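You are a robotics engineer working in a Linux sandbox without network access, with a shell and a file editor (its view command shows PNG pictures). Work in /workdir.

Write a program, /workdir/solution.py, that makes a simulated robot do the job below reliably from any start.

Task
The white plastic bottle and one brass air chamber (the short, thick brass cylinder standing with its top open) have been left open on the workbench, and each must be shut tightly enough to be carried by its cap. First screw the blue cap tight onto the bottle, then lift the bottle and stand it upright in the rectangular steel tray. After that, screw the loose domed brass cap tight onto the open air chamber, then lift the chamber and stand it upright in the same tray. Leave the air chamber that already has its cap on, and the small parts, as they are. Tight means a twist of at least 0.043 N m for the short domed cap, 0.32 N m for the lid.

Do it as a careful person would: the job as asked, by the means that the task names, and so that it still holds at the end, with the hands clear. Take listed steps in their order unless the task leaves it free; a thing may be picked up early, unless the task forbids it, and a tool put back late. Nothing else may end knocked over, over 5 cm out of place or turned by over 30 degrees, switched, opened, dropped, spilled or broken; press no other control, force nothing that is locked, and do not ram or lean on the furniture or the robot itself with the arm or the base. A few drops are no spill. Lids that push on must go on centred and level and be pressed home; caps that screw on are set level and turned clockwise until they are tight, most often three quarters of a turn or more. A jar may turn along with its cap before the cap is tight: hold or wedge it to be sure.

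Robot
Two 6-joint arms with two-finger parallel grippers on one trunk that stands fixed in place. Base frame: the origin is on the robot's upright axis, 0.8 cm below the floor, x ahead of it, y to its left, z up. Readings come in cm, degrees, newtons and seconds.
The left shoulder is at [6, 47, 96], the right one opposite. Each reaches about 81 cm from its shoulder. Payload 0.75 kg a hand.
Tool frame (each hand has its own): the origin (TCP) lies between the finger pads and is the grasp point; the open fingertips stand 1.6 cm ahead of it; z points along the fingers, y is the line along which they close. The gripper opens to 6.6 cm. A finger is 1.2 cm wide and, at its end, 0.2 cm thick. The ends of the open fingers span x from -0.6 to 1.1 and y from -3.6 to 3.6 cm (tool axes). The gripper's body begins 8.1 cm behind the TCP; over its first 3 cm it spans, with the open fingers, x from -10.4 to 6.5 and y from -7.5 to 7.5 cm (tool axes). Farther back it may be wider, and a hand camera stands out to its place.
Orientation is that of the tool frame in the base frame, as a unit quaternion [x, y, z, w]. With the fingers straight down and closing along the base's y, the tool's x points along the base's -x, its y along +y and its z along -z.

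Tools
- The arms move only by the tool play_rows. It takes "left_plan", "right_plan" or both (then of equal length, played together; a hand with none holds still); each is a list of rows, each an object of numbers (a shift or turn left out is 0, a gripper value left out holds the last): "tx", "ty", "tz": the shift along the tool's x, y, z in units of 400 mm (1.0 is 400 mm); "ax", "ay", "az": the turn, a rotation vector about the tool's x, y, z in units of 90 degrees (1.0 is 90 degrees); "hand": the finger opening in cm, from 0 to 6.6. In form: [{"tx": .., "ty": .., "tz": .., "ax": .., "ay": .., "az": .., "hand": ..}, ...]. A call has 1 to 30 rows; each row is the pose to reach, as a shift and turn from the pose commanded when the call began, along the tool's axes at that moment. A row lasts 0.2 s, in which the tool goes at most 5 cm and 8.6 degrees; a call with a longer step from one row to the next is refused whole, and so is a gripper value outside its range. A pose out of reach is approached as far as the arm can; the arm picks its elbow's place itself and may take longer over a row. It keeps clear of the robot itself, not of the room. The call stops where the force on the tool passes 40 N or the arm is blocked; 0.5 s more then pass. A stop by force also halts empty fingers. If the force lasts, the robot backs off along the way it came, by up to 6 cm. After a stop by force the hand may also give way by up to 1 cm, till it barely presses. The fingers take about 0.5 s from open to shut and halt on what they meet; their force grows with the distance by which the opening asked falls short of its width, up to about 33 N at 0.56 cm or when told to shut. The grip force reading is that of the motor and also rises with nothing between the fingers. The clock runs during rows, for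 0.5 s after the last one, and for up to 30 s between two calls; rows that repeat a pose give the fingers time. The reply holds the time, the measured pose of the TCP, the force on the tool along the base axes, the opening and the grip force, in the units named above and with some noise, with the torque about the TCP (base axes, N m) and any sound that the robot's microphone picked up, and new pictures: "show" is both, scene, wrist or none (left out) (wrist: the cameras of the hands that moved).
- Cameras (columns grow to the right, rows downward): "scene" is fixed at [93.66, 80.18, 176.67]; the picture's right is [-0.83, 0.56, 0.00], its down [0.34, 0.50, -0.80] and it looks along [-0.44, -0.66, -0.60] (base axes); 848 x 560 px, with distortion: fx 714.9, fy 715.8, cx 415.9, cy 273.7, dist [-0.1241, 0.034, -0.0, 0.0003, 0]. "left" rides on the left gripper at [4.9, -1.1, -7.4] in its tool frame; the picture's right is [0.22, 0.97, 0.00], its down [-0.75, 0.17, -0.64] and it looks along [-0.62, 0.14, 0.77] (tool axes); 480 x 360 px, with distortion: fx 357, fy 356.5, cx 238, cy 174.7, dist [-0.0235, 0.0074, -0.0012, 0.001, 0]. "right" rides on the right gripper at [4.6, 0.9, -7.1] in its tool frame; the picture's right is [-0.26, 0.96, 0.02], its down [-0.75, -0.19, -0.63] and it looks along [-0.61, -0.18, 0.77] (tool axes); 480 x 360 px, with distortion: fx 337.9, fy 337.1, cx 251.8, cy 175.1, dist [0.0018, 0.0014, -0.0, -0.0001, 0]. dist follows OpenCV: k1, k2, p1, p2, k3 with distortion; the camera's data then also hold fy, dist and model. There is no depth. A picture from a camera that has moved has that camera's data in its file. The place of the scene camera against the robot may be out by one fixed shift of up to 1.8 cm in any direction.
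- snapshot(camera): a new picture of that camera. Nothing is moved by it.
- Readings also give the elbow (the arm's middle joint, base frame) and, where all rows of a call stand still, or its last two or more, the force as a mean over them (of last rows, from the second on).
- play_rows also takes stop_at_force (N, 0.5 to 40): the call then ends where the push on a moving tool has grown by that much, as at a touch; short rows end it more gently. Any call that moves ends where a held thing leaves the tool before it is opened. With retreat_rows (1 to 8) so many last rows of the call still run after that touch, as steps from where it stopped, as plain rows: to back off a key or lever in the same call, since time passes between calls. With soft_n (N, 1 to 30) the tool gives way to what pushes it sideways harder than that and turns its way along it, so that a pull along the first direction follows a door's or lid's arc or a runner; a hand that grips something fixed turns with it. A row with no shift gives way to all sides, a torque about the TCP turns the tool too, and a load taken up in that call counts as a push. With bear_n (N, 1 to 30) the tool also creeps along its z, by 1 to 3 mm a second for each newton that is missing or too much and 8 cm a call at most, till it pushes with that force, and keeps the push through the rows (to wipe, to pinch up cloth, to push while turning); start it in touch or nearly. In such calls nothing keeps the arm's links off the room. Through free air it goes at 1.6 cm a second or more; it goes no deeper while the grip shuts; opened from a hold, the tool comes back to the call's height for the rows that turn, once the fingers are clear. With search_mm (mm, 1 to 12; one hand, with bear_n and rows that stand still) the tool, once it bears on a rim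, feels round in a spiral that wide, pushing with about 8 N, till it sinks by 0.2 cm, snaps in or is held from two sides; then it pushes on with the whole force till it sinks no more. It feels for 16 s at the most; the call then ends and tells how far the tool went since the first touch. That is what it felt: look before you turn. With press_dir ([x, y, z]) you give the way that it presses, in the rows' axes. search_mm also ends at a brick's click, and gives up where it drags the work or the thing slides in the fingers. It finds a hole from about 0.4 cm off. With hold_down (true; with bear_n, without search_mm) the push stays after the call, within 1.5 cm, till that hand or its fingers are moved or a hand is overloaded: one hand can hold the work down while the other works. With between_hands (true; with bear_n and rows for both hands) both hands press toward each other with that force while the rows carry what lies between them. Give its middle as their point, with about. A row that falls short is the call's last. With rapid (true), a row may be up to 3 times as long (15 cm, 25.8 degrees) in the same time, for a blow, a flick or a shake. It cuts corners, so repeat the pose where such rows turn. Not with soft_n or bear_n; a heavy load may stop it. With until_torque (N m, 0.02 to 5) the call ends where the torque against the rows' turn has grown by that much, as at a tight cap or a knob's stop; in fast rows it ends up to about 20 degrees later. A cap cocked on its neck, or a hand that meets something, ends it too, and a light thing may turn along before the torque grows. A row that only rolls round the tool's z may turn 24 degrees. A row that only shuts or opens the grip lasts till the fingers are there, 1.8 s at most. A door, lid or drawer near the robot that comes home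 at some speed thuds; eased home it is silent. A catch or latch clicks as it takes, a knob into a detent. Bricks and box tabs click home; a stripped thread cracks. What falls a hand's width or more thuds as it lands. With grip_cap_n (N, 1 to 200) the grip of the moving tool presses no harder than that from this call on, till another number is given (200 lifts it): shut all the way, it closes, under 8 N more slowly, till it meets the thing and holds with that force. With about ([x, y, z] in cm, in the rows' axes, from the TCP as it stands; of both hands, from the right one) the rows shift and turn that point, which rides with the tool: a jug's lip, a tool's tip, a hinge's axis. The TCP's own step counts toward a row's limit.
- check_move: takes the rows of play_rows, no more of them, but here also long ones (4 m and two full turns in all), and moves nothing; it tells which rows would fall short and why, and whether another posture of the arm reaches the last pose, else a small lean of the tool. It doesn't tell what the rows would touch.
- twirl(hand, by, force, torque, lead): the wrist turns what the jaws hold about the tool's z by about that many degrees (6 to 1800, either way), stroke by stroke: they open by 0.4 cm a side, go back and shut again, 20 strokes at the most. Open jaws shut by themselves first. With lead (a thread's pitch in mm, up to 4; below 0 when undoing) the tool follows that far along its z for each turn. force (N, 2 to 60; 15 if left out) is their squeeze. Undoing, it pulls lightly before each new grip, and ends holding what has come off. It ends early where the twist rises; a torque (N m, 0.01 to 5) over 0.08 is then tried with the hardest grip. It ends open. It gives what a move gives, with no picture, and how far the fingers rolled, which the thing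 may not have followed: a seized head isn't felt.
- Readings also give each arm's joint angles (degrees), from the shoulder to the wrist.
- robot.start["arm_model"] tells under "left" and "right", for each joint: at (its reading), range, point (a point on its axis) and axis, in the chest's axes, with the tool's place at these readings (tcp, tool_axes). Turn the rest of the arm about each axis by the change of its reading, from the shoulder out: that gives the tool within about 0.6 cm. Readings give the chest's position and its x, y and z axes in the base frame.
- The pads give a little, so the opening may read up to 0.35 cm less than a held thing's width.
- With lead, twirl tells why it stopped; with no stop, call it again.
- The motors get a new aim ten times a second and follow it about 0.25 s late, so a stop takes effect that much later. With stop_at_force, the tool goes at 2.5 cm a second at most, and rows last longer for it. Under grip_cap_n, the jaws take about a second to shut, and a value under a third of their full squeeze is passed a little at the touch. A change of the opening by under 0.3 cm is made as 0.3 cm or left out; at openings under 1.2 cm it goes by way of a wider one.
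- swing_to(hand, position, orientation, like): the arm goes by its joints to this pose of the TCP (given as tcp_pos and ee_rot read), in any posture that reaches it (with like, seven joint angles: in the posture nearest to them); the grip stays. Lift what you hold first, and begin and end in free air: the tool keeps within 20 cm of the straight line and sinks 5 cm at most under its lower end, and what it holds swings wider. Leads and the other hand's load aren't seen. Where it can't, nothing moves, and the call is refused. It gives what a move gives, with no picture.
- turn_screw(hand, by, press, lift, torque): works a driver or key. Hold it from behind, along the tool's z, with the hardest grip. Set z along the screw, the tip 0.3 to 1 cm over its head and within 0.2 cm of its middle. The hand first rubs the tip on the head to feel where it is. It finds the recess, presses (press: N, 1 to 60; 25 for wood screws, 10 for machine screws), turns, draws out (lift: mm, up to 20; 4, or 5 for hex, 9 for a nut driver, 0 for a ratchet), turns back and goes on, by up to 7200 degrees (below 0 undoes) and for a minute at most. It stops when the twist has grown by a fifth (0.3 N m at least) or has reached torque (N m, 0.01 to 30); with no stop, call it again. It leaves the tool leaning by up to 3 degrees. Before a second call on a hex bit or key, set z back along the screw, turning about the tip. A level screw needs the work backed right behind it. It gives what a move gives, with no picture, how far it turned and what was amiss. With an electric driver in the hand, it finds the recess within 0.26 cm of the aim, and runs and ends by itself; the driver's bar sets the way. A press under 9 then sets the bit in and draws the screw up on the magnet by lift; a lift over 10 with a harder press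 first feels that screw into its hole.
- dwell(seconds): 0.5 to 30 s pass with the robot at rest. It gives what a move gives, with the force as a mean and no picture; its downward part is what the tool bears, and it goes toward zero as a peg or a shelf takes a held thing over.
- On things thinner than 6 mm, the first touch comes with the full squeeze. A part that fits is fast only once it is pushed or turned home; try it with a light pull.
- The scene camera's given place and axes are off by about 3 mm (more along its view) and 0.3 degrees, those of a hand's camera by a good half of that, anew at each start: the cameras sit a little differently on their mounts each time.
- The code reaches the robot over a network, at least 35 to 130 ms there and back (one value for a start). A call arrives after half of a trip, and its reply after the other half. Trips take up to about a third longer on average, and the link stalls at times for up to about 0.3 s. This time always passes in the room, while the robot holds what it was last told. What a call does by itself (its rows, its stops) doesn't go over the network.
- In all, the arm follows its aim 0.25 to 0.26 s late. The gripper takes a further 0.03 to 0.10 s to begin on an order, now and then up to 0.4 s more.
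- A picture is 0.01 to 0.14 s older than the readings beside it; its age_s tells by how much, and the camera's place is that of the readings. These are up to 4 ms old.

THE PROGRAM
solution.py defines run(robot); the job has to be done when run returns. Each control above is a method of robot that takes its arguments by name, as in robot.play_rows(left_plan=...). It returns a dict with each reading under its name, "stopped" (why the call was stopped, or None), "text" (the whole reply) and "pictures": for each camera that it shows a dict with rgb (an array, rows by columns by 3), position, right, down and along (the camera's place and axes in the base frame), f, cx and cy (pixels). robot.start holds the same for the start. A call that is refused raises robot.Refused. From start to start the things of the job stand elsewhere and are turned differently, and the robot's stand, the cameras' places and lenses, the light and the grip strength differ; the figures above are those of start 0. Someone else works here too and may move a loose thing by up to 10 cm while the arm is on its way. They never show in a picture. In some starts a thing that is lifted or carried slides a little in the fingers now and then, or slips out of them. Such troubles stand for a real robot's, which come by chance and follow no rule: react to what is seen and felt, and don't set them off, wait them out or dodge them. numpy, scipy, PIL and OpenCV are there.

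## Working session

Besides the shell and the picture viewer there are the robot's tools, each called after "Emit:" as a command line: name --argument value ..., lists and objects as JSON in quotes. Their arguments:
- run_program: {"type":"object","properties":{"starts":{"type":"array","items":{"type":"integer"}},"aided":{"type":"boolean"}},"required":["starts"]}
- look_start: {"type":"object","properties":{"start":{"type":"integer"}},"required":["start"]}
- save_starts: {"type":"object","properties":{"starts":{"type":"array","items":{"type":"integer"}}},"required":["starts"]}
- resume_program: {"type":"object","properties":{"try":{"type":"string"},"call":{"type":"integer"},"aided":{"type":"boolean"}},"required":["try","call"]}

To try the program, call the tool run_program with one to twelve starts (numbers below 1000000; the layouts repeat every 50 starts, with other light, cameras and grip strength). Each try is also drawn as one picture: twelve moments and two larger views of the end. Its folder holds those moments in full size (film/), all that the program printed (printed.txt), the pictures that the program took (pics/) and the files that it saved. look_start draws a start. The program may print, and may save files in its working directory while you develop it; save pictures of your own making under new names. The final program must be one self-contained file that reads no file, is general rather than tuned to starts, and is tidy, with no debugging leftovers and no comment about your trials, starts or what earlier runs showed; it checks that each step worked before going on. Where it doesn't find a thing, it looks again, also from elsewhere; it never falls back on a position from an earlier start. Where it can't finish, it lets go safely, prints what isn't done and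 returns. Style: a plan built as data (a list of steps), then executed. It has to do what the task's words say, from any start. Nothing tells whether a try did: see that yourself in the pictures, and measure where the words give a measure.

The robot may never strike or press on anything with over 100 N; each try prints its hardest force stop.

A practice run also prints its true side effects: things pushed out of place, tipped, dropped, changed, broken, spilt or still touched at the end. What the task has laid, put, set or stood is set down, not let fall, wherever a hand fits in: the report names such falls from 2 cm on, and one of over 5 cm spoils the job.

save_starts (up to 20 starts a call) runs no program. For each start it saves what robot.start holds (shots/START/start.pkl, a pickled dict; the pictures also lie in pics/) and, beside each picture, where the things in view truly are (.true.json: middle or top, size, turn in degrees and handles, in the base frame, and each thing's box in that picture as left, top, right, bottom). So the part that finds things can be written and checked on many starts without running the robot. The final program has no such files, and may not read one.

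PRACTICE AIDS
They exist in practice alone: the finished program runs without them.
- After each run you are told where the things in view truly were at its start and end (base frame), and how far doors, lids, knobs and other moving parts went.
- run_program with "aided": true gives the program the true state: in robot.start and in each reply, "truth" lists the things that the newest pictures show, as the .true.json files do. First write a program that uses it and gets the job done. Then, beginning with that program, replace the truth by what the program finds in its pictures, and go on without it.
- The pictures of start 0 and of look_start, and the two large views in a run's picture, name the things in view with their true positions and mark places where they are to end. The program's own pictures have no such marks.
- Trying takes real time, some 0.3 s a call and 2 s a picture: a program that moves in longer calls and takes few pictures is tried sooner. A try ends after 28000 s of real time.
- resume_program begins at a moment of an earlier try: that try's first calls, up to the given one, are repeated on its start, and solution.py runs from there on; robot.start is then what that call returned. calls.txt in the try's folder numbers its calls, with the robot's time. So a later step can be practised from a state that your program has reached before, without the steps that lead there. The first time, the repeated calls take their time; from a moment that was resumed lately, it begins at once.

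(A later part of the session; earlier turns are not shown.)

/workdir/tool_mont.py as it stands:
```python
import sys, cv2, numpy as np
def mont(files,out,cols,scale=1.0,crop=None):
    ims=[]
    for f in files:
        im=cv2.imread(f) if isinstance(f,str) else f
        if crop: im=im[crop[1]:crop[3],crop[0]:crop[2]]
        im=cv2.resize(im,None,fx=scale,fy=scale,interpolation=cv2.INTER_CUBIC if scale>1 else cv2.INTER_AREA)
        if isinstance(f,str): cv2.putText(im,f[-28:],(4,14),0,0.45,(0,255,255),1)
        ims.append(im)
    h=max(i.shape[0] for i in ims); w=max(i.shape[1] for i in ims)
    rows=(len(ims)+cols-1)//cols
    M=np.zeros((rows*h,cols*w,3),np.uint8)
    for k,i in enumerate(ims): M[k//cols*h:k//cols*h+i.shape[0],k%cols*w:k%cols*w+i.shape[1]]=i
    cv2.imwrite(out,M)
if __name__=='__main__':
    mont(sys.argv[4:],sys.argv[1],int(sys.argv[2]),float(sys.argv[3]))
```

```bash
cd /workdir && cat src/80_job.py
```

```text
# ---------------------------------------------------------------- handling the things

class Grip(NamedTuple):
    side: str
    thing: str
    height: float  # where the pads hold, along the thing's axis from its foot
    depth: float   # how far ahead of the TCP that is
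    width: float
    lean: float = 0.0
    yaws: tuple = (0, 30, -30, 60, -60, 90, -90, 120, -120)
    play: float = 0.8  # how far the thing may slide before it has to be gripped anew

    @property
    def gape(self):
        return min(self.width + 2.4, FULL_OPEN)


class Thread(NamedTuple):
    loose: Grip    # the hold on the loose cap
    cap: Grip      # the hold on the cap once it is on its vessel
    shut: Shape
    rests: float   # how high over the vessel's foot the cap's foot rests before it is turned
    pitch: float
    tight: float   # N m asked for
    aim: float     # N m applied, so that the reading's noise leaves no doubt
    nip: float     # degrees for each of the last small twists


WOUND, UNWOUND = 150.0, -150.0  # the wrist roll at the end and at the start of a stroke
HOVER = 7.0                     # how far back a hand looks before it goes in
CARRY = 2.0                     # how high over the bench things are carried
HOLD_OUT = 5.5                  # how high the chamber is held for the other hand to fit under it
ASKEW = (0, -15, 15, -30, 30)
CROSSWISE = (90, -90)

BOTTLE_BODY = Grip("right", "bottle", 10.3, 0.0, 6.4, 85, ASKEW)
CHAMBER_BODY = Grip("right", "chamber", 2.3, 0.5, 3.0, 88, ASKEW)
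CHAMBER_CARRY = Grip("right", "chamber", 3.3, 0.8, 3.0, 35, ASKEW, play=2.2)
LID_THREAD = Thread(Grip("left", "lid", 0.95, 1.0, 3.2), Grip("left", "bottle", 16.6, 1.0, 3.2, yaws=(-UNWOUND,)),
                    SHUT_BOTTLE, rests=15.8, pitch=0.3, tight=0.32, aim=0.48, nip=3.0)
DOME_THREAD = Thread(Grip("left", "dome", 1.6, 1.0, 2.7), Grip("left", "chamber", 5.7, 1.0, 2.7, yaws=(90, 60, 30, 0)),
                     SHUT_CHAMBER, rests=4.15, pitch=0.13, tight=0.043, aim=0.16, nip=1.0)


class Job(Cell):
    """The steps of the plan. Each raises Failed where it does not see or feel that it has worked."""

    def grasp(self, grip, foot, yaw):
        return self.arms[grip.side].toward(foot + grip.height * UP, grip.lean, yaw) @ shift(z=-grip.depth)

    def best_yaw(self, grip, foot, spare=0.0):
        """The first yaw in which a grip has reach and room with the thing standing at `foot`, or None."""
        arm, best, most, reach = self.arms[grip.side], None, 0.2 + spare, REACH + spare
        busy, rods = self.other(arm).grip and not self.other(arm).holds(grip.thing), None
        for yaw in grip.yaws:
            postures = [arm.chain.solve(self.grasp(grip, foot, yaw) @ shift(z=-back), reach) for back in (0, 3)]
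            if most < 2.0 and all(q is not None and abs(q[4]) > 12 for q in postures):
                rods = self.obstacles(busy and arm, grip.thing) if rods is None else rods
                room = min(self.clearance(arm.balls(q, grip.gape), rods) for q in postures)
                if room > most + 0.05:
                    best, most = yaw, room
        return best

    def allows(self, needs):
        """A test of places: whether each (grip, height over the place) has room and reach to spare there."""
        return lambda point: all(self.best_yaw(grip, point + rise * UP, 1.2) is not None for grip, rise in needs)

    def spot(self, thing, *wishes, near=None, ignoring=None):
        """The free place on the bench nearest to a thing that passes all tests of the first wish that can be met."""
        shape, here = self.shapes[thing], np.r_[self.foot(thing)[:2], self.level]
        size = shape.radius if self.is_upright(thing) else max(shape.radius, shape.height / 2)
        points = np.r_[[here], grid(*WORK_AREA, 1.5, self.level).reshape(-1, 3)]
        gaps = np.minimum(cdist(points[:, :2], self.obstacles(None, thing, ignoring)[:, :2]).min(1) - 1.0,
                          self.bench.depth(points))
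        gaps[0] += np.inf if self.foot(thing)[2] < self.level + 0.7 else 0
        points = points[(gaps > size + 1.5) & (self.floor(points) == self.level)]
        points = points[np.argsort(np.linalg.norm(points - (here if near is None else near), axis=1))]
        for tests, point in itertools.product(wishes, points):
            if all(test(point) for test in tests):
                return point
        raise Failed(f"there is no free place for the {shape.name}")

    def gripped_foot(self, grip):
        """Where the foot would be if the thing stood upright under the place that is gripped."""
        return carry(self.pose(grip.thing), grip.height * UP) - grip.height * UP

    def take(self, *grips):
        """Go in to a thing with the first grip that has room, looking again at each stop; returns the arm."""
        for grip in grips:
            arm = self.arms[grip.side]
            if arm.grip == grip:
                return arm
            if (yaw := self.best_yaw(grip, self.gripped_foot(grip))) is not None and not arm.grip:
                break
        else:
            raise Failed(f"no hand has room to grip the {self.shapes[grips[0].thing].name}")

        def goal(back):
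            return self.grasp(grip, self.gripped_foot(grip), yaw) @ shift(z=-back)

        if not self.other(arm).grip:
            self.park(self.other(arm).side)
        arm.set_opening(grip.gape)
        self.travel(arm, arm.chain.forward(arm.chain.carried(arm.solve(goal(0)), goal(HOVER)[:3, 3])))
        for back, near in ((3.0, (0.2, 0.07, 0.3)), (0.0, (0.1, 0.07, 0.15))):
            self.sight(arm, grip.thing, loose=self.other(arm).holds(grip.thing))
            arm.glide(goal(back), 0.7)
            arm.settle(goal(back), near)
        self.close(grip)
        return arm

    def close(self, grip):
        arm, pose = self.arms[grip.side], self.pose(grip.thing)
        arm.set_opening(0.0)
        held = inverse(arm.tool()) @ pose
        arm.grip, arm.held = grip, shift(y=-carry(held, grip.height * UP)[1]) @ held
        if not -0.65 < arm.opening() - grip.width < 0.15:
            self.let_go(grip.side)
            raise Failed(f"the fingers did not close on the {self.shapes[grip.thing].name}")

    def check_hold(self, arm, arrived=False):
        """Feel that the thing is still held, and see how it sits; the bottle is too near to the camera for that."""
        grip, name = arm.grip, self.shapes[arm.grip.thing].name
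        if arm.has_lost_hold():
            raise Failed(f"the {name} slipped out of the fingers")
        if grip.thing != "bottle":
            self.sight(arm, grip.thing, loose=True)
        if carry(inverse(arm.held), grip.depth * UP)[2] > grip.height + grip.play and not arrived:
            raise Failed(f"the {name} slid in the fingers")

    def lift(self, side):
        arm = self.arms[side]
        foot = self.foot(arm.grip.thing)
        goal = shift(z=max(self.floor(foot) + CARRY - foot[2], 0)) @ arm.tool()
        arm.glide(goal, 0.7)
        arm.settle(goal, (0.4, 0.4, 0.4), 2.0)
        self.check_hold(arm)

    def carry_over(self, arm, point, height=CARRY):
        """Carry what is held to `height` over a point, leaning so that it can be set down there."""
        grip, shape, point = arm.grip, self.shapes[arm.grip.thing], point + height * UP
        askew = wrap(4 * (bearing(-arm.held[[2, 0], 2]) - grip.lean)) / 4
        grip = grip._replace(lean=grip.lean + askew * (abs(askew) > 7))

        def pose(yaw):
            tool = arm.toward(point, grip.lean, yaw)
            return shift(*point - shape.underside(tool @ arm.held)) @ tool

        yaw = self.best_yaw(grip, np.r_[point[:2], carry(pose(0), grip.depth * UP)[2] - grip.height])
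        if yaw is None:
            raise Failed(f"there is no room for the {shape.name}")
        self.travel(arm, pose(yaw))
        arm.settle(pose(yaw), (0.3, 0.3, 0.3))

    def rest(self, thing):
        """Note that a thing rests on the bench or in the tray."""
        foot, axis = self.foot(thing), self.pose(thing)[:3, 2]
        tip = 90 * round(angle_between(axis, UP) / 90)
        self.note(thing, shift(*foot[:2], self.floor(foot)) @ self.shapes[thing].stance(bearing(axis), tip))

    def set_down(self, side):
        """Lower what is held until it bears on the bench or the tray."""
        arm = self.arms[side]
        thing, floor = arm.grip.thing, self.floor(self.foot(arm.grip.thing))
        arm.glide(shift(z=floor + 0.1 - self.foot(thing)[2]) @ arm.tool(), 0.5)
        arm.bear(3)
        miss = self.foot(thing)[2] - floor
        self.rest(thing)
        if abs(miss) > 1.2:
            raise Failed(f"the {self.shapes[thing].name} came to rest {miss:.1f} cm off its height")

    def let_go(self, side):
        """Open the fingers and draw them clear; they leave the bottle by way of its narrow neck."""
        arm = self.arms[side]
        grip, tool = arm.grip, arm.tool()
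        self.note(grip.thing, self.pose(grip.thing))
        arm.set_opening(grip.gape)
        arm.grip = None
        if grip == BOTTLE_BODY:
            tool = shift(z=4.0) @ tool
            arm.glide(tool, 0.6)
        arm.glide(arm.chain.forward(arm.chain.carried(arm.posture(), carry(tool, (0, 0, -6.0)))))

    def move(self, grips, point):
        """Set a thing down at a point unless it is there; the right hand stays on the bottle."""
        if np.linalg.norm(self.foot(grips[0].thing) - point) > 0.8:
            arm = self.take(*grips)
            self.lift(arm.side)
            self.carry_over(arm, point)
            self.check_hold(arm, arrived=True)
            self.set_down(arm.side)
            if arm.grip != BOTTLE_BODY:
                self.let_go(arm.side)

    def bring(self, grip, needs, *tests):
        """Stand a small thing where the needed grips reach it, fetching it with a leaning hand if it is far."""
        grips = [grip._replace(side=side, lean=lean, yaws=ASKEW + (60, -60, 90, -90))
                 for side in self.arms for lean in (0, 15, 25, 35)]
        foot = self.foot(grip.thing)
        grips.sort(key=lambda each: not self.allows([(each, 0), (each, CARRY)])(foot))
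        usable = [(each, 0) for each in grips if self.best_yaw(each, foot) is not None]
        self.move(grips, self.spot(grip.thing, [*tests, self.allows(needs + usable[:1])]))

    def stand_up(self, grip):
        """Put a fallen thing back on its foot by quarter turns, laying it crosswise to the arm in between."""
        for _ in range(4):
            if self.is_upright(grip.thing):
                return
            axis, grips = self.pose(grip.thing)[:3, 2], []
            for lean, (side, arm) in itertools.product((-45, 0, 20, 35), self.arms.items()):
                along = bearing(axis) - bearing(self.gripped_foot(grip) - arm.chain.shoulder)
                yaws = (*CROSSWISE, 120, -120, 0) if axis[2] < -0.7 else (along, along + 180)[:1 + (lean >= 0)]
                grips.append(grip._replace(side=side, lean=lean, yaws=yaws))
            arm = self.take(*grips)
            self.lift(arm.side)
            low = min(self.shapes[grip.thing].radius - grip.height, 0)
            tests = {yaw: self.allows([(arm.grip._replace(lean=lean, yaws=(yaw,)), low) for lean in (45, -45)])
                     for yaw in CROSSWISE}
            point = self.spot(grip.thing, [lambda each: self.bench.depth(each) > 7, *tests.values()], tests.values())
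            arm.grip = arm.grip._replace(lean=abs(arm.grip.lean), yaws=CROSSWISE)
            self.carry_over(arm, point)
            self.check_hold(arm, arrived=True)
            self.set_down(arm.side)
            self.let_go(arm.side)
        raise Failed(f"the {self.shapes[grip.thing].name} could not be stood up")

    def arrange(self):
        """Hold the bottle where the left hand reaches over it, with the blue cap well aside from the right hand."""
        def apart(bottle, lid, distance):
            hand = np.linspace(bottle, bottle + 20 * unit(self.right.chain.shoulder - bottle), 8)
            return np.linalg.norm((hand - lid)[:, :2], axis=1).min() > distance

        held, capped = self.allows([(BOTTLE_BODY, 0)]), self.allows([(LID_THREAD.cap, 0.5)])
        aside = functools.partial(apart, lid=self.foot("lid"), distance=15)
        self.take(BOTTLE_BODY)
        stand = self.spot("bottle", [aside, capped, held], [aside, held])
        self.move([BOTTLE_BODY], stand)
        if not capped(stand):
            stand = self.spot("bottle", [capped, held], ignoring="lid")
        self.bring(LID_THREAD.loose, [(LID_THREAD.loose, 0)], functools.partial(apart, stand, distance=14))
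        self.park("left")
        self.move([BOTTLE_BODY], stand)

    def measure_mouth(self, vessel):
        """Look into the open vessel in the posture in which it will be capped, as the cap will hide its mouth."""
        above = carry(self.pose(vessel), (self.shapes[vessel].height + 4.0) * UP)
        self.travel(self.left, pose := self.left.toward(above, 0, -UNWOUND) @ shift(x=0.7))
        self.left.settle(pose, (0.4, 0.4, 0.5), 2.0)
        self.sight(self.left, vessel, loose=self.right.holds(vessel))

    def set_on(self, thread):
        """Set the held cap level on its vessel's mouth, feeling for it where it does not sit down at once."""
        arm, cap, vessel = self.left, thread.loose.thing, thread.cap.thing
        mouth = carry(self.pose(vessel), self.shapes[vessel].height * UP)
        sunk = thread.rests - self.shapes[vessel].height

        def goal(height):
            tool = arm.toward(mouth, 0, -UNWOUND)
            return shift(*mouth + height * UP - (tool @ arm.held)[:3, 3]) @ tool

        def sits():
            return abs(self.pose(cap)[2, 3] - mouth[2] - sunk) < 0.55

        self.travel(arm, goal(2.0))
        for _ in range(3):
            self.check_hold(arm)
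            self.confirm(arm, vessel)
            if not self.is_upright(cap):
                raise Failed(f"the {self.shapes[cap].name} is tilted in the fingers")
            arm.glide(goal(0.3), 0.4)
            arm.settle(goal(0.3), (0.06, 0.06, 0.2))
            arm.glide(goal(sunk), 0.3)
            arm.bear(4)
            if not sits():
                arm.bear(6, search_mm=5)
            if sits():
                return
            arm.glide(goal(2.0))
        raise Failed(f"the {self.shapes[cap].name} did not sit down on the mouth")

    def start_thread(self, thread):
        """Give the cap its first stroke; one that binds early is cocked, and is backed off again."""
        arm, cap, vessel = self.left, thread.loose.thing, thread.cap.thing
        arm.roll(WOUND - arm.joints()[5], 10, bear_n=4, until_torque=max(0.15, thread.tight))
        if arm.joints()[5] < UNWOUND + 150:
            arm.roll(UNWOUND - 15 - arm.joints()[5], 10)
            arm.glide(shift(z=3.0) @ arm.tool(), 0.4)
            raise Failed(f"the {self.shapes[cap].name} bound on its thread")
        del self.poses[cap]
        self.shapes[vessel] = thread.shut
        arm.grip, arm.held = thread.cap, inverse(arm.tool()) @ self.pose(vessel)

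    def regrip(self, grip):
        """Open a little, roll back for a new stroke and grip again."""
        arm, aloft = self.left, self.right.holds(grip.thing)
        if not aloft:
            self.rest(grip.thing)
        arm.set_opening(grip.gape)
        arm.grip = None
        arm.roll(UNWOUND - arm.joints()[5], 20)
        if not aloft:
            self.sight(arm, grip.thing)
        arm.settle(self.grasp(grip, self.gripped_foot(grip), -UNWOUND), (0.1, 0.1, 0.15))
        self.close(grip)

    def run_down(self, thread, strokes):
        """Spin the cap down its thread while the bench holds the vessel."""
        for _ in range(strokes):
            self.regrip(thread.cap)
            if self.left.roll(WOUND - self.left.joints()[5], 10, bear_n=3, until_torque=0.15):
                break
        self.regrip(thread.cap)

    def twist(self):
        """The twist between the two hands, as both of them read it."""
        return (self.left.reading("moment")[2] - self.right.reading("moment")[2]) / 2

    def tighten(self, thread):
        """Turn the cap against the other hand until the twist between them shows it to be tight."""
        arm = self.left
        for _ in range(12):
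            if arm.joints()[5] > WOUND - 50:
                self.regrip(thread.cap)
            stroke = WOUND - arm.joints()[5]
            if not arm.roll(stroke, 6, thread.pitch * stroke / 360, until_torque=max(0.1, thread.tight)):
                continue
            twists = [0.0]
            while len(twists) < 14 and arm.joints()[5] < WOUND + 18 and np.mean(twists[-2:]) < thread.aim:
                arm.check(arm.play([row([0, 0, 0, 0, 0, thread.nip])]))
                twists.append(self.twist())
            if np.mean(twists[-2:]) > (thread.tight + thread.aim) / 2:
                print(f"{thread.shut.name}: tight at {np.mean(twists[-2:]):.2f} N m")
                self.tight.add(thread.cap.thing)
                return
        raise Failed(f"the cap of the {thread.shut.name} did not come tight")

    def hold_out(self):
        """Hold the chamber where the right hand can come in from the side and, if possible, fetch it later."""
        both = self.allows([(DOME_THREAD.cap, HOLD_OUT - 3), (CHAMBER_BODY, HOLD_OUT)])
        fetched = self.allows([(CHAMBER_CARRY, 0), (CHAMBER_CARRY, CARRY)])
        self.carry_over(self.left, point := self.spot("chamber", [both, fetched], [both]))
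        self.check_hold(self.left)
        self.carry_over(self.left, point, HOLD_OUT)
        self.check_hold(self.left)

    def berth(self, grip):
        """A corner of the tray: for the bottle the farthest from the arm, else the farthest from the bottle."""
        inset = TRAY.half - self.shapes[grip.thing].radius - (0.6 if grip.thing == "bottle" else 1.0)
        corners = carry(self.pose("tray"), [(*inset * signs, 0) for signs in itertools.product((1, -1), repeat=2)])
        corners[:, 2] = self.level + TRAY_FLOOR
        away = self.right.chain.shoulder if grip.thing == "bottle" else self.foot("bottle")
        for corner in sorted(corners, key=lambda corner: -np.linalg.norm(corner - away)):
            if np.linalg.norm(corner - away) > 6 and self.best_yaw(grip, corner) is not None:
                return corner
        raise Failed("the hand has no room at the tray")

    def up_to_tray(self):
        """Carry what the right hand holds low to the tray's side, and see that it has not slid on the way."""
        arm, thing, tray = self.right, self.right.grip.thing, self.foot("tray")
        way = self.foot(thing) - tray
        if np.linalg.norm(way) > 20:
            point = self.spot(thing, [self.allows([(arm.grip, CARRY)])], near=tray + 12 * unit(way))
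            self.carry_over(arm, point, TRAY.height + 0.4)
        if thing == "bottle":
            self.inspect(self.left, thing, loose=True)
        self.check_hold(arm)

    def into_tray(self):
        """Stand what the right hand holds in the tray, with a last look at the tray before it goes down."""
        arm, tray = self.right, self.pose("tray")
        self.carry_over(arm, corner := self.berth(arm.grip), TRAY.height + 1.0)
        self.check_hold(arm, arrived=True)
        self.inspect(self.left, "tray")
        if np.linalg.norm(carry(self.pose("tray") @ inverse(tray), corner) - corner) > 0.6:
            self.carry_over(arm, self.berth(arm.grip), TRAY.height + 1.0)
        self.set_down("right")

    def check_in_tray(self, *vessels):
        """See that the vessels stand upright on the tray's floor."""
        self.inspect(self.right, "tray")
        for vessel in vessels:
            self.inspect(self.right, vessel, loose=True)
            if not self.is_in_tray(vessel):
                raise Failed(f"the {self.shapes[vessel].name} does not stand upright in the tray")

    def put_away(self, side):
        """Set what a hand bears down at the nearest free place."""
        arm = self.arms[side]
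        thing = arm.grip.thing
        aloft = self.foot(thing)[2] > self.floor(self.foot(thing)) + 0.4
        supported = self.other(arm).holds(thing) and not self.other(arm).has_lost_hold()
        if aloft and not supported and arm.opening() > 1.0:
            self.carry_over(arm, self.spot(thing, [self.allows([(arm.grip, CARRY)])]))
            self.set_down(side)

    def rise(self, side):
        """Take a hand straight up, over whatever may have come to stand round it."""
        arm = self.arms[side]
        above = np.r_[arm.tool()[:2, 3], self.level + 27]
        if arm.tool()[2, 3] < above[2] - 4:
            self.travel(arm, arm.chain.forward(arm.chain.carried(arm.posture(), above)))

    def leave(self):
        """Set down what is still held and take the hands away."""
        sides = sorted(self.arms, key=lambda side: self.arms[side].grip != CHAMBER_BODY)
        steps = [(step, side) for side in sides if self.arms[side].grip for step in (self.put_away, self.let_go)]
        for step, side in steps + [(step, side) for side in self.arms for step in (self.rise, self.park)]:
            try:
                step(side)
            except Failed as failure:
                print(f"while taking the hands away: {failure}")
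```

```bash
cd /workdir && cat src/90_plan.py dev.py ed.py t_calls.py t_show.py
```

```text
# ---------------------------------------------------------------- the plan

class Stage(NamedTuple):
    aim: str
    reached: tuple  # a test of the job's state, with its arguments
    steps: list


ROOM_TO_TURN = [(DOME_THREAD.cap._replace(yaws=(yaw,)), 0.5) for yaw in (150, 60, -30, -120)]

PLAN = [
    Stage("set the blue cap on the bottle", (Job.is_capped, "bottle"), [
        (Job.stand_up, BOTTLE_BODY),
        (Job.stand_up, LID_THREAD.loose),
        (Job.arrange,),
        (Job.measure_mouth, "bottle"),
        (Job.take, LID_THREAD.loose),
        (Job.lift, "left"),
        (Job.set_on, LID_THREAD),
        (Job.start_thread, LID_THREAD)]),
    Stage("screw the blue cap tight", (Job.is_tight, "bottle"), [
        (Job.take, BOTTLE_BODY),
        (Job.take, LID_THREAD.cap),
        (Job.tighten, LID_THREAD),
        (Job.let_go, "left"),
        (Job.park, "left")]),
    Stage("stand the bottle in the tray", (Job.is_in_tray, "bottle"), [
        (Job.stand_up, BOTTLE_BODY),
        (Job.take, BOTTLE_BODY),
        (Job.lift, "right"),
        (Job.up_to_tray,),
        (Job.into_tray,),
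        (Job.park, "left"),
        (Job.let_go, "right"),
        (Job.check_in_tray, "bottle"),
        (Job.park, "right")]),
    Stage("set the domed cap on the air chamber", (Job.is_capped, "chamber"), [
        (Job.stand_up, CHAMBER_CARRY),
        (Job.stand_up, DOME_THREAD.loose),
        (Job.bring, CHAMBER_CARRY, ROOM_TO_TURN),
        (Job.bring, DOME_THREAD.loose, [(DOME_THREAD.loose, 0)]),
        (Job.measure_mouth, "chamber"),
        (Job.take, DOME_THREAD.loose),
        (Job.lift, "left"),
        (Job.set_on, DOME_THREAD),
        (Job.start_thread, DOME_THREAD),
        (Job.run_down, DOME_THREAD, 5)]),
    Stage("screw the domed cap tight", (Job.is_tight, "chamber"), [
        (Job.stand_up, CHAMBER_CARRY),
        (Job.take, DOME_THREAD.cap),
        (Job.lift, "left"),
        (Job.hold_out,),
        (Job.take, CHAMBER_BODY),
        (Job.tighten, DOME_THREAD),
        (Job.let_go, "right"),
        (Job.set_down, "left"),
        (Job.let_go, "left")]),
    Stage("stand the air chamber in the tray", (Job.is_in_tray, "chamber"), [
        (Job.stand_up, CHAMBER_CARRY),
        (Job.bring, CHAMBER_CARRY, [(CHAMBER_CARRY, 0)]),
        (Job.take, CHAMBER_CARRY),
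        (Job.lift, "right"),
        (Job.up_to_tray,),
        (Job.into_tray,),
        (Job.park, "left"),
        (Job.let_go, "right"),
        (Job.check_in_tray, "chamber", "bottle")]),
]
ROUNDS = 14
REPEATS = 4  # how often in a row the same thing may go wrong


def perform(job, step, *arguments):
    return step(job, *arguments)


def stages_left(job):
    return [stage for stage in PLAN if not perform(job, *stage.reached)]


def run(robot):
    """Look, and work through the stages that are left; after a failed step, put things down and look anew."""
    job, failures = Job(robot), []
    while len(failures) < ROUNDS and (len(failures) < REPEATS or len(set(failures[-REPEATS:])) > 1):
        try:
            job.survey()
            for stage in stages_left(job):
                for step in stage.steps:
                    perform(job, *step)
            return
        except Failed as failure:
            print(failure)
            failures.append(str(failure))
        finally:
            job.leave()
    print("not done: " + "; ".join(stage.aim for stage in stages_left(job) or PLAN[-1:]))


# ---- development only
import pickle,builtins,traceback
np.set_printoptions(precision=2,suppress=True,linewidth=200)
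NM={'bottle of cleaning concentrate':'bottle','lid':'lid','air chamber':'chamber','short domed cap':'dome','steel parts tray':'tray'}
class Log:
    def __init__(s,robot):
        s._r=robot;s.start=robot.start;s.Refused=robot.Refused;s.log=[('start',{},robot.start)];s.T={};s.up(robot.start);s.lines=[];s.fits=[]
    def up(s,r):
        for t in r.get('truth') or []:
            if t['name'] in NM: s.T[NM[t['name']]]=dict(t,call=len(s.log))
    def say(s,*a): s.lines.append('%d '%(len(s.log)-1)+' '.join(map(str,a)))
    def __getattr__(s,n):
        def f(**k):
            r=getattr(s._r,n)(**k);s.up(r)
            s.log.append((n,k,dict(r,pictures={h:dict(p,rgb=cv2.imencode('.png',p['rgb'])[1].tobytes()) for h,p in (r.get('pictures') or {}).items()})))
            odd=[l for l in r['text'].split('\n') if not l.startswith(('time_s','left_','right_','chest','left joints','right joints','taken','stops so far'))]
            if odd and n!='snapshot': s.say('    !',*odd)
            return r
        return f
_run=run;ROUNDS=7;REPEATS=3
def run(robot):
    global print,find_nearby,find_anywhere
    g=Log(robot);jobs=[]
    def print(*a): g.say('##',*a);builtins.print(len(g.log)-1,*a)
    def short(a): return a.side if isinstance(a,Arm) else f'{a.side}/{a.thing}' if isinstance(a,Grip) else a if isinstance(a,(str,int,float)) else a.round(1) if isinstance(a,np.ndarray) and a.ndim==1 else '.'
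    def state(a): return f"{a.side[0]}{a.tool()[:3,3]} roll{a.joints()[5]:.0f} op{a.opening()} "
    def wrapm(name):
        f=getattr(Job,name)
        def w(self,*a,**k):
            n=len(g.log);r=f(self,*a,**k)
            if len(g.log)>n: g.say(name,*map(short,a),'->',*[state(x) for x in self.arms.values() if x.grip],'t%.0f'%self.link.readings['time_s'])
            return r
        setattr(Job,name,w);return f,w
    M=dict(map(wrapm,'survey take lift carry_over set_down let_go set_on start_thread regrip tighten leave'.split()))
    for _,_,steps in PLAN: steps[:]=[(M.get(s[0],s[0]),)+s[1:] for s in steps]
    look=Cell.look
    def lk(self,arm): v=look(self,arm);v.call=len(g.log)-1;jobs[:]=[self];return v
    Cell.look=lk
    tw=Job.twist
    def twist(self): t=tw(self);g.lines[-1]+=' [%.0f %.2f]'%(self.left.joints()[5],t);return t
    Job.twist=twist
    fn,fa=find_nearby,find_anywhere
    def keep(shape,guess,views,others,loose,p,s): g.fits.append((shape.name,guess,[(v.call,v.arm.side,v.pose,v.tool,cv2.imencode('.png',v.clear)[1]) for v in views],[(h.name,q) for h,q in others],loose,p,s))
    def find_nearby(shape,guess,views,others,loose=False):
        r=fn(shape,guess,views,others,loose);p,s,_=r;keep(shape,guess,views,others,loose,p,s)
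        k=[k for k,h in jobs[0].shapes.items() if h is shape];t=g.T.get(k[0]) if k else None
        g.say('  see',shape.name,'%.2f'%s,p[:3,3],'moved',(p-guess)[:3,3],'tilt %.1f'%angle_between(p[:3,2],UP),*(['| true',t['centre'],t['yaw'],t['tilt']] if t and t['call']>=len(g.log)-1 else []));return r
    def find_anywhere(shape,tip,floor,views,others):
        r=sorted(fa(shape,tip,floor,views,others),key=lambda f:-f[2]);keep(shape,r[0][0],views,others,None,*r[0][:2]);u=[f for f in r if np.linalg.norm(f[0][:3,3]-r[0][0][:3,3])>1]
        g.say('  find',shape.name,tip,*['%s %.2f %.0f'%(shape.middle(p)[:2].round(1),s,e) for p,s,e in r[:1]+u[:1]]);return r
    fd=Cell.find
    def find(self,thing,views):
        fd(self,thing,views);t=g.T.get(thing);p=self.poses.get(thing)
        g.lines[-1]+=' => %s | true %s %s'%('-' if p is None else '%s %.0f'%(self.foot(thing)[:2].round(1),angle_between(p[:3,2],UP)),t and t['centre'],t and t['tilt'])
    Cell.find=find
    if 'inject' in globals(): inject(g)
    try: _run(g)
    except Exception: print(traceback.format_exc()[-900:])
    finally:
        pickle.dump(g.log,open('log.pkl','wb'));open('trace.txt','w').write('\n'.join(g.lines)+'\n');j=jobs[0]
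        pickle.dump((g.fits,j.level,j.bench and {k:v for k,v in vars(j.bench).items() if k not in('views','things')},[(a.offsets,a.sag,a.mount_error,a.mount) for a in j.arms.values()]),open('state.pkl','wb'))
import glob
def _f(k): return glob.glob(f'/workdir/src/{k}*.py')[0] if k[0].isdigit() else '/workdir/'+k
def sub(k,a,b,n=1):
    s=open(_f(k)).read();assert s.count(a)>=1,(k,a);open(_f(k),'w').write(s.replace(a,b) if n==0 else s.replace(a,b,n))
def between(k,a,b,new):
    s=open(_f(k)).read();i=s.index(a);j=s.index(b,i) if b else len(s);open(_f(k),'w').write(s[:i]+new+s[j:])
import sys,pickle,numpy as np
from offl import *
run,a,b=sys.argv[1],int(sys.argv[2]),int(sys.argv[3]);sides=sys.argv[4] if len(sys.argv)>4 else 'l'
L=pickle.load(open(f'runs/{run}/log.pkl','rb'));S=pickle.load(open(f'runs/{run}/state.pkl','rb'))
link=Link(Fake(L[0][2]));arms={h:Arm(link,h) for h in('left','right')}
for x,v in zip(arms.values(),S[3]): x.offsets,x.sag,x.mount_error,x.mount=v
print('level %.2f'%S[1])
for i,(n,k,r) in enumerate(L[:b+1]):
    link.readings.update(r)
    if i<a: continue
    o={q:v for q,v in k.items() if q in('bear_n','until_torque','camera','stop_at_force','search_mm')};p=[(q[0],len(v)) for q,v in k.items() if q.endswith('plan')]
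    print(i,n[:4],*[f'{h}{c}' for h,c in p],*o.values(),*([] if n=='snapshot' else [f"{x.tool()[:3,3]} z{x.tool()[:2,2]*57.3} r{x.joints()[5]:.0f} op{x.opening()} F{x.reading('contact_force').round()} M{x.reading('moment')}" for x in arms.values() if x.side[0] in sides]),*[(t['name'][:7],t['centre'],t['yaw'],t['tilt']) for t in r.get('truth') or [] if t['name'] in NM and len(sys.argv)>5 and t['name'][:3] in sys.argv[5]])
# t_show.py out size cols run:call,call ...   (crop round each fit; call+'f' = full picture)
import sys
from offl import *
size,cols=int(sys.argv[2]),int(sys.argv[3]);ims=[]
for a in sys.argv[4:]:
    run,cs=a.split(':');F=fits(run)
    for c in cs.split(','):
        G=[(f,v) for f in F for v in f[2] if v.call==int(c.rstrip('f'))]
        if c.endswith('f'):
            im=(255*(G[0][1].rgb[...,::-1]/255.)**.75).astype(np.uint8).copy()
            for f,v in G:
                for p in v.project(carry(f[5],outline(f[0],f[5],v,unobstructed(v,carry(f[5],f[0].height/2*UP),f[3]))[0])): cv2.circle(im,tuple(np.round(p*8).astype(int)),5,(0,255,0),-1,cv2.LINE_AA,3)
            cv2.putText(im,run[9:]+':'+c,(2,16),0,.6,(0,255,255));ims.append(cv2.resize(im,(size,size*3//4),interpolation=cv2.INTER_AREA))
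        else: ims+=[d for f,v in G if (d:=draw(f[0],f[5],v,size,f[3])) is not None]
h=max(i.shape[0] for i in ims);ims=[np.pad(i,((0,h-i.shape[0]),(0,0),(0,0))) for i in ims];ims+=[0*ims[0]]*(-len(ims)%cols)
cv2.imwrite(sys.argv[1],np.vstack([np.hstack(ims[i:i+cols]) for i in range(0,len(ims),cols)]))
```

```bash
cd /workdir && grep -n "" runs/019_start2/trace.txt | sed -n '1,200p' | cut -d: -f2- | awk '$1>=165 && $1<=255' | cut -c1-220; ls runs/019_start26 runs/019_start0; cat runs/019_start26/printed.txt 2>/dev/null | head; tail -3 runs/019_start26/calls.txt; cat offl.py
```

```text
167   see air chamber 0.85 [46.71 23.59 87.53] moved [0.11 0.02 0.13] tilt 1.3 | true [47.2, 23.4, 89.6] -84.0 0
171   see domed cap 0.72 [38.52 34.96 87.55] moved [-0.02 -0.05  0.36] tilt 0.2 | true [39.1, 34.8, 89.5] -87.0 0
174   see domed cap 0.70 [38.48 34.94 87.55] moved [-0.04 -0.02  0.  ] tilt 0.5 | true [39.1, 34.8, 89.5] -87.0 0
176 take left/dome -> l[38.4  34.91 90.15] roll1 op2.52  t388
178   see domed cap 0.71 [38.4  34.74 89.41] moved [-0.14 -0.12 -0.03] tilt 3.9 | true [39.1, 34.7, 91.3] -87.0 0
178 lift left -> l[38.47 34.89 92.04] roll1 op2.52  t390
182   see domed cap 0.80 [46.98 23.59 93.78] moved [ 0.11 -0.05  0.3 ] tilt 2.8 | true [47.1, 23.6, 95.4] 53.0 1
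189 set_on . -> l[46.55 23.32 94.33] roll-149 op2.52  t411
190 start_thread . -> l[46.3  22.71 94.13] roll149 op2.55  t418
193   see capped air chamber 0.37 [48.38 24.26 87.06] moved [ 1.61  0.72 -0.29] tilt 1.1 | true [48.9, 24.1, 89.6] -87.0 0
193 ## the capped air chamber is not seen where it should be
195 leave -> t430
246   find capped bottle 0 [34.9 -2.7] 0.82 411 [ 66.7 -36.4] 0.45 16
246   find capped bottle 90 [ 62.8 -39.6] 0.39 -10 [ 67.3 -36.7] 0.38 -17
246   find capped bottle 180 [34.9 -2.7] 0.42 6 [ 63.1 -39.6] 0.33 -34 => [34.9 -2.7] 0 | true [35.4, -2.7, 96.3] 0
246   find tray 0 [35.2 -6. ] 0.72 443 [ 62.2 -35.1] 0.44 29 => [35.2 -6. ] 0 | true [35.9, -5.9, 88.6] 0
246   find capped air chamber 0 [48.3 24.2] 0.62 110 [52.6 19.9] 0.39 -12
246   find capped air chamber 90 [73.4  1.2] 0.50 38 [60.7 -0.2] 0.48 28
246   find capped air chamber 180 [ 69.  -29.2] 0.44 8 [48.2 24.3] 0.42 4 => [48.3 24.2] 0 | true [48.9, 24.1, 89.6] 0
246   find domed cap 0 [72.4 -0.4] 0.47 16 [60.2 -2.1] 0.41 2
246   find domed cap 90 [73.6  2.2] 0.54 31 [73.6 -0.5] 0.51 28
246   find domed cap 180 [ 62.  -32.2] 0.54 40 [71.8  0.5] 0.40 -5 => [39.3 16.8] 90 | true [40.3, 16.5, 88.8] 90
246   find air chamber 0 [48.3 24.3] 0.81 298 [ 61.7 -32.1] 0.44 14
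246   find air chamber 90 [73.3 -0.6] 0.50 30 [73.3  1.8] 0.46 23
246   find air chamber 180 [48.4 24.3] 0.84 166 [73.8 -1.4] 0.45 14 => [48.3 24.3] 0 | true [48.9, 24.1, 89.6] 0
246 survey -> t537
249   see domed cap 0.37 [38.19 16.05 88.94] moved [-0.09  0.95  0.25] tilt 90.0 | true [40.3, 16.5, 88.8] 133.0 90
249 ## the domed cap is not seen where it should be
251 leave -> t579
runs/019_start0:
pics
printed.txt
solution.py

runs/019_start26:
pics
printed.txt
solution.py
import glob,pickle,time,sys
exec(''.join(open(f).read() for f in sorted(glob.glob('/workdir/src/*.py'))))
from tool_mont import mont
np.set_printoptions(precision=2,suppress=True,linewidth=200)
class Fake:
    def __init__(s,st): s.start=st
def replay(run):
    L=pickle.load(open(f'/workdir/runs/{run}/log.pkl','rb'))
    link=Link(Fake(L[0][2]));arms={h:Arm(link,h) for h in('left','right')};V=[]
    for i,(n,k,r) in enumerate(L):
        link.readings.update(r)
        for h,p in (r.get('pictures') or {}).items():
            if h in arms:
                if isinstance(p['rgb'],bytes): p=dict(p,rgb=cv2.imdecode(np.frombuffer(p['rgb'],np.uint8),1))
                v=View(arms[h],p);v.call=i;v.truth=r.get('truth');V.append(v)
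    return L,arms,V
def tr(L): return {t['name']:t for l in L[::-1] for t in l[2].get('truth') or []}
NM={'bottle of cleaning concentrate':BOTTLE,'lid':LID,'air chamber':CHAMBER,'short domed cap':DOME,'steel parts tray':TRAY}
def draw(shape,pose,v,size=300,others=(),pad=10):
    P,N,_=outline(shape,pose,v,unobstructed(v,carry(pose,shape.height/2*UP),others))
    if len(P)<8: return None
    u=v.project(carry(pose,P));lo,hi=u.min(0),u.max(0);c=(lo+hi)/2;w=(hi-lo).max()+2*pad;s=size/w
    A=np.array([[s,0,size/2-s*c[0]],[0,s,size/2-s*c[1]]])
    im=cv2.warpAffine((255*(v.rgb[...,::-1]/255.)**.75).astype(np.uint8),A,(size,size),flags=cv2.INTER_CUBIC)
    for p in u@A[:,:2].T+A[:,2]: cv2.circle(im,tuple(np.round(p*8).astype(int)),7,(0,255,0),-1,cv2.LINE_AA,3)
    cv2.putText(im,str(getattr(v,'call','')),(2,12),0,.4,(0,255,255))
    return im
def replay2(run,state):
    z,P,A,model=pickle.load(open(f'/workdir/runs/{state}/state.pkl','rb'))
    L=pickle.load(open(f'/workdir/runs/{run}/log.pkl','rb'));_,arms,_=replay(state);link=arms['left'].link;V=[]
    for a,v in zip(arms.values(),A): a.offsets,a.sag,a.mount_error,a.mount=v
    for i,(n,k,r) in enumerate(L):
        link.readings.update(r)
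        for h,p in (r.get('pictures') or {}).items():
            if h in arms and i:
                v=View(arms[h],dict(p,rgb=cv2.imdecode(np.frombuffer(p['rgb'],np.uint8),1)));v.call=i;v.truth=r.get('truth');V.append(v)
    return z,P,V
SH={s.name:s for s in (BOTTLE,LID,CHAMBER,DOME,TRAY,SHUT_BOTTLE,SHUT_CHAMBER)}
def fits(run):
    """[(shape,guess,views,others,loose,pose,support)] of a dev run"""
    L=pickle.load(open(f'/workdir/runs/{run}/log.pkl','rb'));S=pickle.load(open(f'/workdir/runs/{run}/state.pkl','rb'))
    link=Link(Fake(L[0][2]));arms={h:Arm(link,h) for h in('left','right')};R={}
    for x,v in zip(arms.values(),S[3]): x.offsets,x.sag,x.mount_error,x.mount=v
    for i,(n,k,r) in enumerate(L): link.readings.update(r);R[i]=dict(link.readings)
    def mk(c,h,pose,tool,clear):
        link.readings=R[c];p=L[c][2]['pictures'][h];v=View(arms[h],dict(p,rgb=cv2.imdecode(np.frombuffer(p['rgb'],np.uint8),1)))
        v.call,v.pose,v.tool,v.clear,v.truth=c,pose,tool,cv2.imdecode(clear,0),{t['name']:t for t in L[c][2].get('truth') or []};return v
    return [(SH[n],g,[mk(*v) for v in V],[(SH[a],b) for a,b in O],lo,p,s) for n,g,V,O,lo,p,s in S[0] if len(V)<16 and n in SH]tail: cannot open 'runs/019_start26/calls.txt' for reading: No such file or directory
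```

```bash
cd /workdir && cat runs/019_start4/trace.txt | awk '$1>=262 && $1<=345' | cut -c1-220
```

```text
263 let_go right -> l[ 39.51  10.55 100.84] roll-10 op2.57  t569
265 set_down left -> l[39.31 10.77 95.59] roll-10 op2.57  t575
267 let_go left -> t579
270   see capped air chamber 0.80 [39.58 10.38 88.81] moved [-0.27 -0.23  0.15] tilt 0.6 | true [38.9, 11.5, 90.8] -89.0 0
272   see capped air chamber 0.76 [39.62 10.46 88.71] moved [ 0.04  0.08 -0.1 ] tilt 1.0 | true [38.9, 11.5, 90.8] -89.0 0
276 take right/chamber -> r[39.44 10.03 92.63] roll-2 op2.93  t660
280   see capped air chamber 0.59 [39.84 10.81 90.93] moved [ 0.2   0.17 -0.07] tilt 2.0 | true [39.1, 11.6, 93.1] -89.0 0
280 lift right -> r[39.4  10.25 94.91] roll-2 op2.93  t663
282 carry_over right [38.  -7.5 88.7] 2.6 -> r[37.44 -7.71 95.42] roll55 op2.5  t670
283   see capped air chamber 0.37 [38.98 -7.52 91.55] moved [0.83 0.02 0.12] tilt 6.0 | true [37.5, -6.8, 91.4] -126.0 21
283 ## the capped air chamber is not seen where it should be
292 carry_over right [38.  -7.6 88.7] -> r[37.48 -7.67 95.06] roll56 op2.5  t679
294 ## while taking the hands away: the capped air chamber came to rest 2.3 cm off its height
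296 let_go right -> t687
298 leave -> t692
```

```bash
cd /workdir && export OMP_NUM_THREADS=1 OPENBLAS_NUM_THREADS=1 && python t_calls.py 019_start2 180 194 l "air sho" | cut -c1-260; python t_calls.py 019_start4 274 298 r "air bot" | cut -c1-260; python t_show.py v/a.png 400 3 019_start2:182f,193f,249f 019_start4:272f,280f,283f; ls runs/019_start26/pics | wc -l; ls runs/019_start0/pics | wc -l; free -m
```

```text
level 87.35
180 play l30 [45.4  25.4  96.14] z[-0.27  0.04] r-125 op2.52 F[-14.   8.  -5.] M[-0.15 -0.27 -0.01] ('air cha', [47.2, 23.4, 89.6], -84.0, 0) ('short d', [45.8, 25.4, 95.5], 31.0, 1)
181 play l8 [46.71 23.59 96.11] z[-0.15 -0.04] r-149 op2.52 F[-16.   9.  -4.] M[-0.16 -0.32 -0.01] ('air cha', [47.2, 23.4, 89.6], -84.0, 0) ('short d', [47.1, 23.6, 95.4], 53.0, 1)
182 snap left ('air cha', [47.2, 23.4, 89.6], -84.0, 0) ('short d', [47.1, 23.6, 95.4], 53.0, 1)
183 snap left ('air cha', [47.2, 23.4, 89.6], -84.0, 0) ('short d', [47.1, 23.6, 95.5], 53.0, 1)
184 play l6 [46.51 23.61 94.36] z[-0.38  0.22] r-149 op2.52 F[ 3. -2.  4.] M[ 0.2   0.26 -0.09] ('air cha', [47.2, 23.4, 89.6], -84.0, 0) ('short d', [46.9, 23.6, 93.7], 53.0, 0)
185 play l1 [46.48 23.58 94.35] z[-0.54  0.18] r-149 op2.52 F[ 4. -1.  6.] M[ 0.19  0.29 -0.04] ('air cha', [47.2, 23.4, 89.6], -84.0, 0) ('short d', [46.8, 23.6, 93.7], 53.0, 0)
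186 play l1 [46.48 23.58 94.35] z[-0.54  0.18] r-149 op2.52 F[-1.  1.  5.] M[ 0.17  0.35 -0.08] ('air cha', [47.2, 23.4, 89.6], -84.0, 0) ('short d', [46.8, 23.6, 93.7], 53.0, 0)
187 play l1 [46.53 23.54 94.29] z[-0.22  0.26] r-149 op2.52 F[ 6. -2. 11.] M[ 0.21  0.52 -0.11] ('air cha', [47.2, 23.4, 89.6], -84.0, 0) ('short d', [46.9, 23.5, 93.7], 53.0, 0)
188 play l2 [46.55 23.37 94.35] z[ 0.38 -0.1 ] r-149 op2.52 F[18. -8.  3.] M[ 0.36  0.28 -0.05] ('air cha', [47.2, 23.4, 89.6], -84.0, 0) ('short d', [46.9, 23.4, 93.7], 53.0, 0)
189 play l5 4 [46.55 23.32 94.33] z[ 1.29 -0.8 ] r-149 op2.52 F[12. -5. 10.] M[ 0.33  0.4  -0.03] ('air cha', [47.2, 23.4, 89.6], -84.0, 0) ('short d', [46.9, 23.3, 93.7], 53.0, 1)
190 play l30 4 0.15 [46.3  22.71 94.13] z[ 1.74 -1.45] r149 op2.55 F[-1. -2.  7.] M[ 0.05 -0.25  0.08] ('air cha', [48.8, 24.0, 89.6], -87.0, 0) ('short d', [46.5, 22.5, 93.6], 115.0, 7)
191 play l2 [46.39 22.91 94.15] z[ 1.85 -1.34] r150 op5.15 F[ 2. -0.  3.] M[-0.11  0.04  0.05] ('air cha', [48.9, 24.1, 89.6], -87.0, 0) ('short d', [40.3, 16.5, 88.8], 133.0, 90)
192 play l15 [46.39 23.08 93.86] z[ 1.63 -1.14] r-149 op5.15 F[-0.  0.  2.] M[ 0.12  0.11 -0.07] ('air cha', [48.9, 24.1, 89.6], -87.0, 0) ('short d', [40.3, 16.5, 88.8], 133.0, 90)
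193 snap left ('air cha', [48.9, 24.1, 89.6], -87.0, 0) ('short d', [40.3, 16.5, 88.8], 133.0, 90)
194 play l10 [ 44.3   24.29 113.08] z[ 0.23 -0.38] r-150 op5.15 F[-19.  11. -15.] M[-0.1  -0.28  0.04] ('air cha', [48.9, 24.1, 89.6], -87.0, 0) ('short d', [40.3, 16.5, 88.8], 133.0, 90)
level 88.66
274 play r1 [39.41 10.14 92.71] z[16.54 28.44] r-2 op5.44 F[ -7. -10.   2.] M[-0.01 -0.12 -0.04] ('bottle ', [41.0, -17.5, 97.5], -136.0, 0) ('air cha', [38.9, 11.5, 90.8], -89.0, 0)
275 play r1 [39.39  9.99 92.59] z[16.48 27.87] r-2 op5.44 F[-12. -23.  -2.] M[ 0.32 -0.07 -0.04] ('bottle ', [41.0, -17.5, 97.5], -136.0, 0) ('air cha', [38.9, 11.5, 90.8], -89.0, 0)
276 play r2 [39.44 10.03 92.63] z[16.53 28.16] r-2 op2.93 F[1. 2. 4.] M[-0.42  0.05 -0.06] ('bottle ', [41.0, -17.5, 97.5], -136.0, 0) ('air cha', [39.0, 11.4, 90.8], -89.0, 0)
277 play r4 [39.39  9.87 93.6 ] z[16.48 27.18] r-2 op2.93 F[ -1.  -3. -10.] M[ 0.31 -0.08  0.  ] ('bottle ', [41.0, -17.5, 97.5], -136.0, 0) ('air cha', [39.0, 11.2, 91.8], -89.0, 1)
278 play r1 [39.26 10.06 94.05] z[16.1  27.69] r-2 op2.93 F[ -0.   1. -10.] M[ 0.23 -0.28 -0.01] ('bottle ', [41.0, -17.5, 97.5], -136.0, 0) ('air cha', [38.9, 11.4, 92.2], -89.0, 1)
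279 play r1 [39.4  10.25 94.91] z[16.38 28.21] r-2 op2.93 F[ -3.  -3. -10.] M[ 0.31 -0.13 -0.01] ('bottle ', [41.0, -17.5, 97.5], -136.0, 0) ('air cha', [39.1, 11.6, 93.1], -89.0, 0)
280 snap right ('bottle ', [41.0, -17.5, 97.5], -136.0, 0) ('air cha', [39.1, 11.6, 93.1], -89.0, 0)
281 play r18 [37.57 -7.35 95.85] z[30.92 12.21] r55 op2.5 F[ 9. 18. -2.] M[-0.23  0.18 -0.17] ('bottle ', [41.0, -17.5, 97.5], -136.0, 0) ('air cha', [37.7, -6.4, 91.9], -126.0, 22)
282 play r1 [37.44 -7.71 95.42] z[30.7  11.86] r55 op2.5 F[ 9. 18. -2.] M[-0.26  0.13 -0.18] ('bottle ', [41.0, -17.5, 97.5], -136.0, 0) ('air cha', [37.5, -6.8, 91.4], -126.0, 21)
283 snap right ('bottle ', [41.0, -17.5, 97.5], -136.0, 0) ('air cha', [37.5, -6.8, 91.4], -126.0, 21)
284 play r1 [37.54 -7.66 95.22] z[31.04 12.29] r57 op2.5 F[2. 4. 9.] M[-0.28  0.26 -0.2 ] ('bottle ', [41.0, -17.5, 97.5], -136.0, 0) ('air cha', [37.6, -6.7, 91.2], -126.0, 21)
285 play r1 [37.58 -7.61 95.21] z[31.34 12.59] r57 op2.5 F[ 4. 10. 12.] M[-0.38  0.   -0.17] ('bottle ', [41.0, -17.5, 97.5], -136.0, 0) ('air cha', [37.6, -6.7, 91.2], -125.0, 20)
286 play r1 [37.5  -7.61 95.17] z[31.14 12.68] r56 op2.5 F[ 6. 12. 12.] M[ 0.19 -0.19  0.18] ('bottle ', [41.0, -17.5, 97.5], -136.0, 0) ('air cha', [37.5, -6.7, 91.2], -125.0, 21)
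287 play r1 [37.44 -7.68 95.19] z[31.05 12.66] r56 op2.5 F[ 6. 12. 14.] M[ 0.34 -0.18  0.18] ('bottle ', [41.0, -17.5, 97.5], -136.0, 0) ('air cha', [37.5, -6.7, 91.2], -125.0, 22)
288 play r1 [37.11 -7.85 95.1 ] z[30.56 12.69] r56 op2.5 F[ 4. 13. 16.] M[-0.26 -0.01 -0.13] ('bottle ', [41.0, -17.5, 97.5], -136.0, 0) ('air cha', [37.4, -6.8, 91.3], -124.0, 26)
289 play r1 [37.08 -7.84 95.1 ] z[30.78 12.53] r57 op2.5 F[ -8. -10.   9.] M[0.51 0.13 0.15] ('bottle ', [41.0, -17.5, 97.5], -136.0, 0) ('air cha', [37.3, -6.8, 91.3], -124.0, 27)
290 play r1 [37.34 -7.67 95.12] z[30.97 12.17] r56 op2.5 F[ -8. -12.  13.] M[0.37 0.07 0.12] ('bottle ', [41.0, -17.5, 97.5], -136.0, 0) ('air cha', [37.5, -6.7, 91.2], -124.0, 23)
291 play r1 [37.62 -7.58 95.09] z[31.1  12.78] r56 op2.5 F[ 4. 14. 22.] M[-0.29  0.09 -0.16] ('bottle ', [41.0, -17.5, 97.5], -136.0, 0) ('air cha', [37.6, -6.7, 91.2], -125.0, 20)
292 play r1 [37.48 -7.67 95.06] z[30.75 12.56] r56 op2.5 F[ 4. 10. 20.] M[ 0.47 -0.23  0.27] ('bottle ', [41.0, -17.5, 97.5], -136.0, 0) ('air cha', [37.5, -6.7, 91.2], -125.0, 22)
293 play r7 [38.02 -7.54 94.97] z[32.28 14.05] r59 op2.5 F[ 7. 10. 37.] M[-0.27  0.24 -0.21] ('bottle ', [41.0, -17.5, 97.5], -136.0, 0) ('air cha', [37.8, -6.6, 91.1], -126.0, 15)
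294 play r5 3 [37.26 -7.79 94.97] z[30.41 12.28] r56 op2.5 F[-4. -4. 12.] M[ 0.62 -0.24  0.27] ('bottle ', [41.0, -17.5, 97.5], -136.0, 0) ('air cha', [37.5, -6.8, 91.2], -125.0, 23)
295 play r2 [37.05 -8.36 93.31] z[29.3  10.18] r55 op5.42 F[-1.  1.  4.] M[ 0.28 -0.16  0.16] ('bottle ', [41.0, -17.5, 97.5], -136.0, 0) ('air cha', [42.1, -7.0, 90.2], -92.0, 90)
296 play r10 [34.17 -9.39 99.68] z[28.42 10.57] r49 op5.42 F[  0.   1. -10.] M[ 0.26 -0.2   0.16] ('bottle ', [41.0, -17.5, 97.5], -136.0, 0) ('air cha', [42.1, -6.9, 90.2], -92.0, 90)
297 play r8 [ 34.13  -9.27 115.75] z[28.64 10.82] r36 op5.42 F[-10. -16. -13.] M[ 0.19 -0.25  0.04] ('bottle ', [41.0, -17.5, 97.5], -136.0, 0) ('air cha', [42.1, -6.9, 90.2], -92.0, 90)
298 swin [ 21.78 -42.04 117.05] z[1.04 0.17] r15 op5.42 F[ 9.  5. 10.] M[-0.01 -0.34 -0.05] ('bottle ', [41.0, -17.5, 97.5], -136.0, 0) ('air cha', [42.1, -6.9, 90.2], -92.0, 90)
58
112
               total        used        free      shared  buff/cache   available
Mem:            3984         421        3304          13         482        3563
Swap:              0           0           0
```

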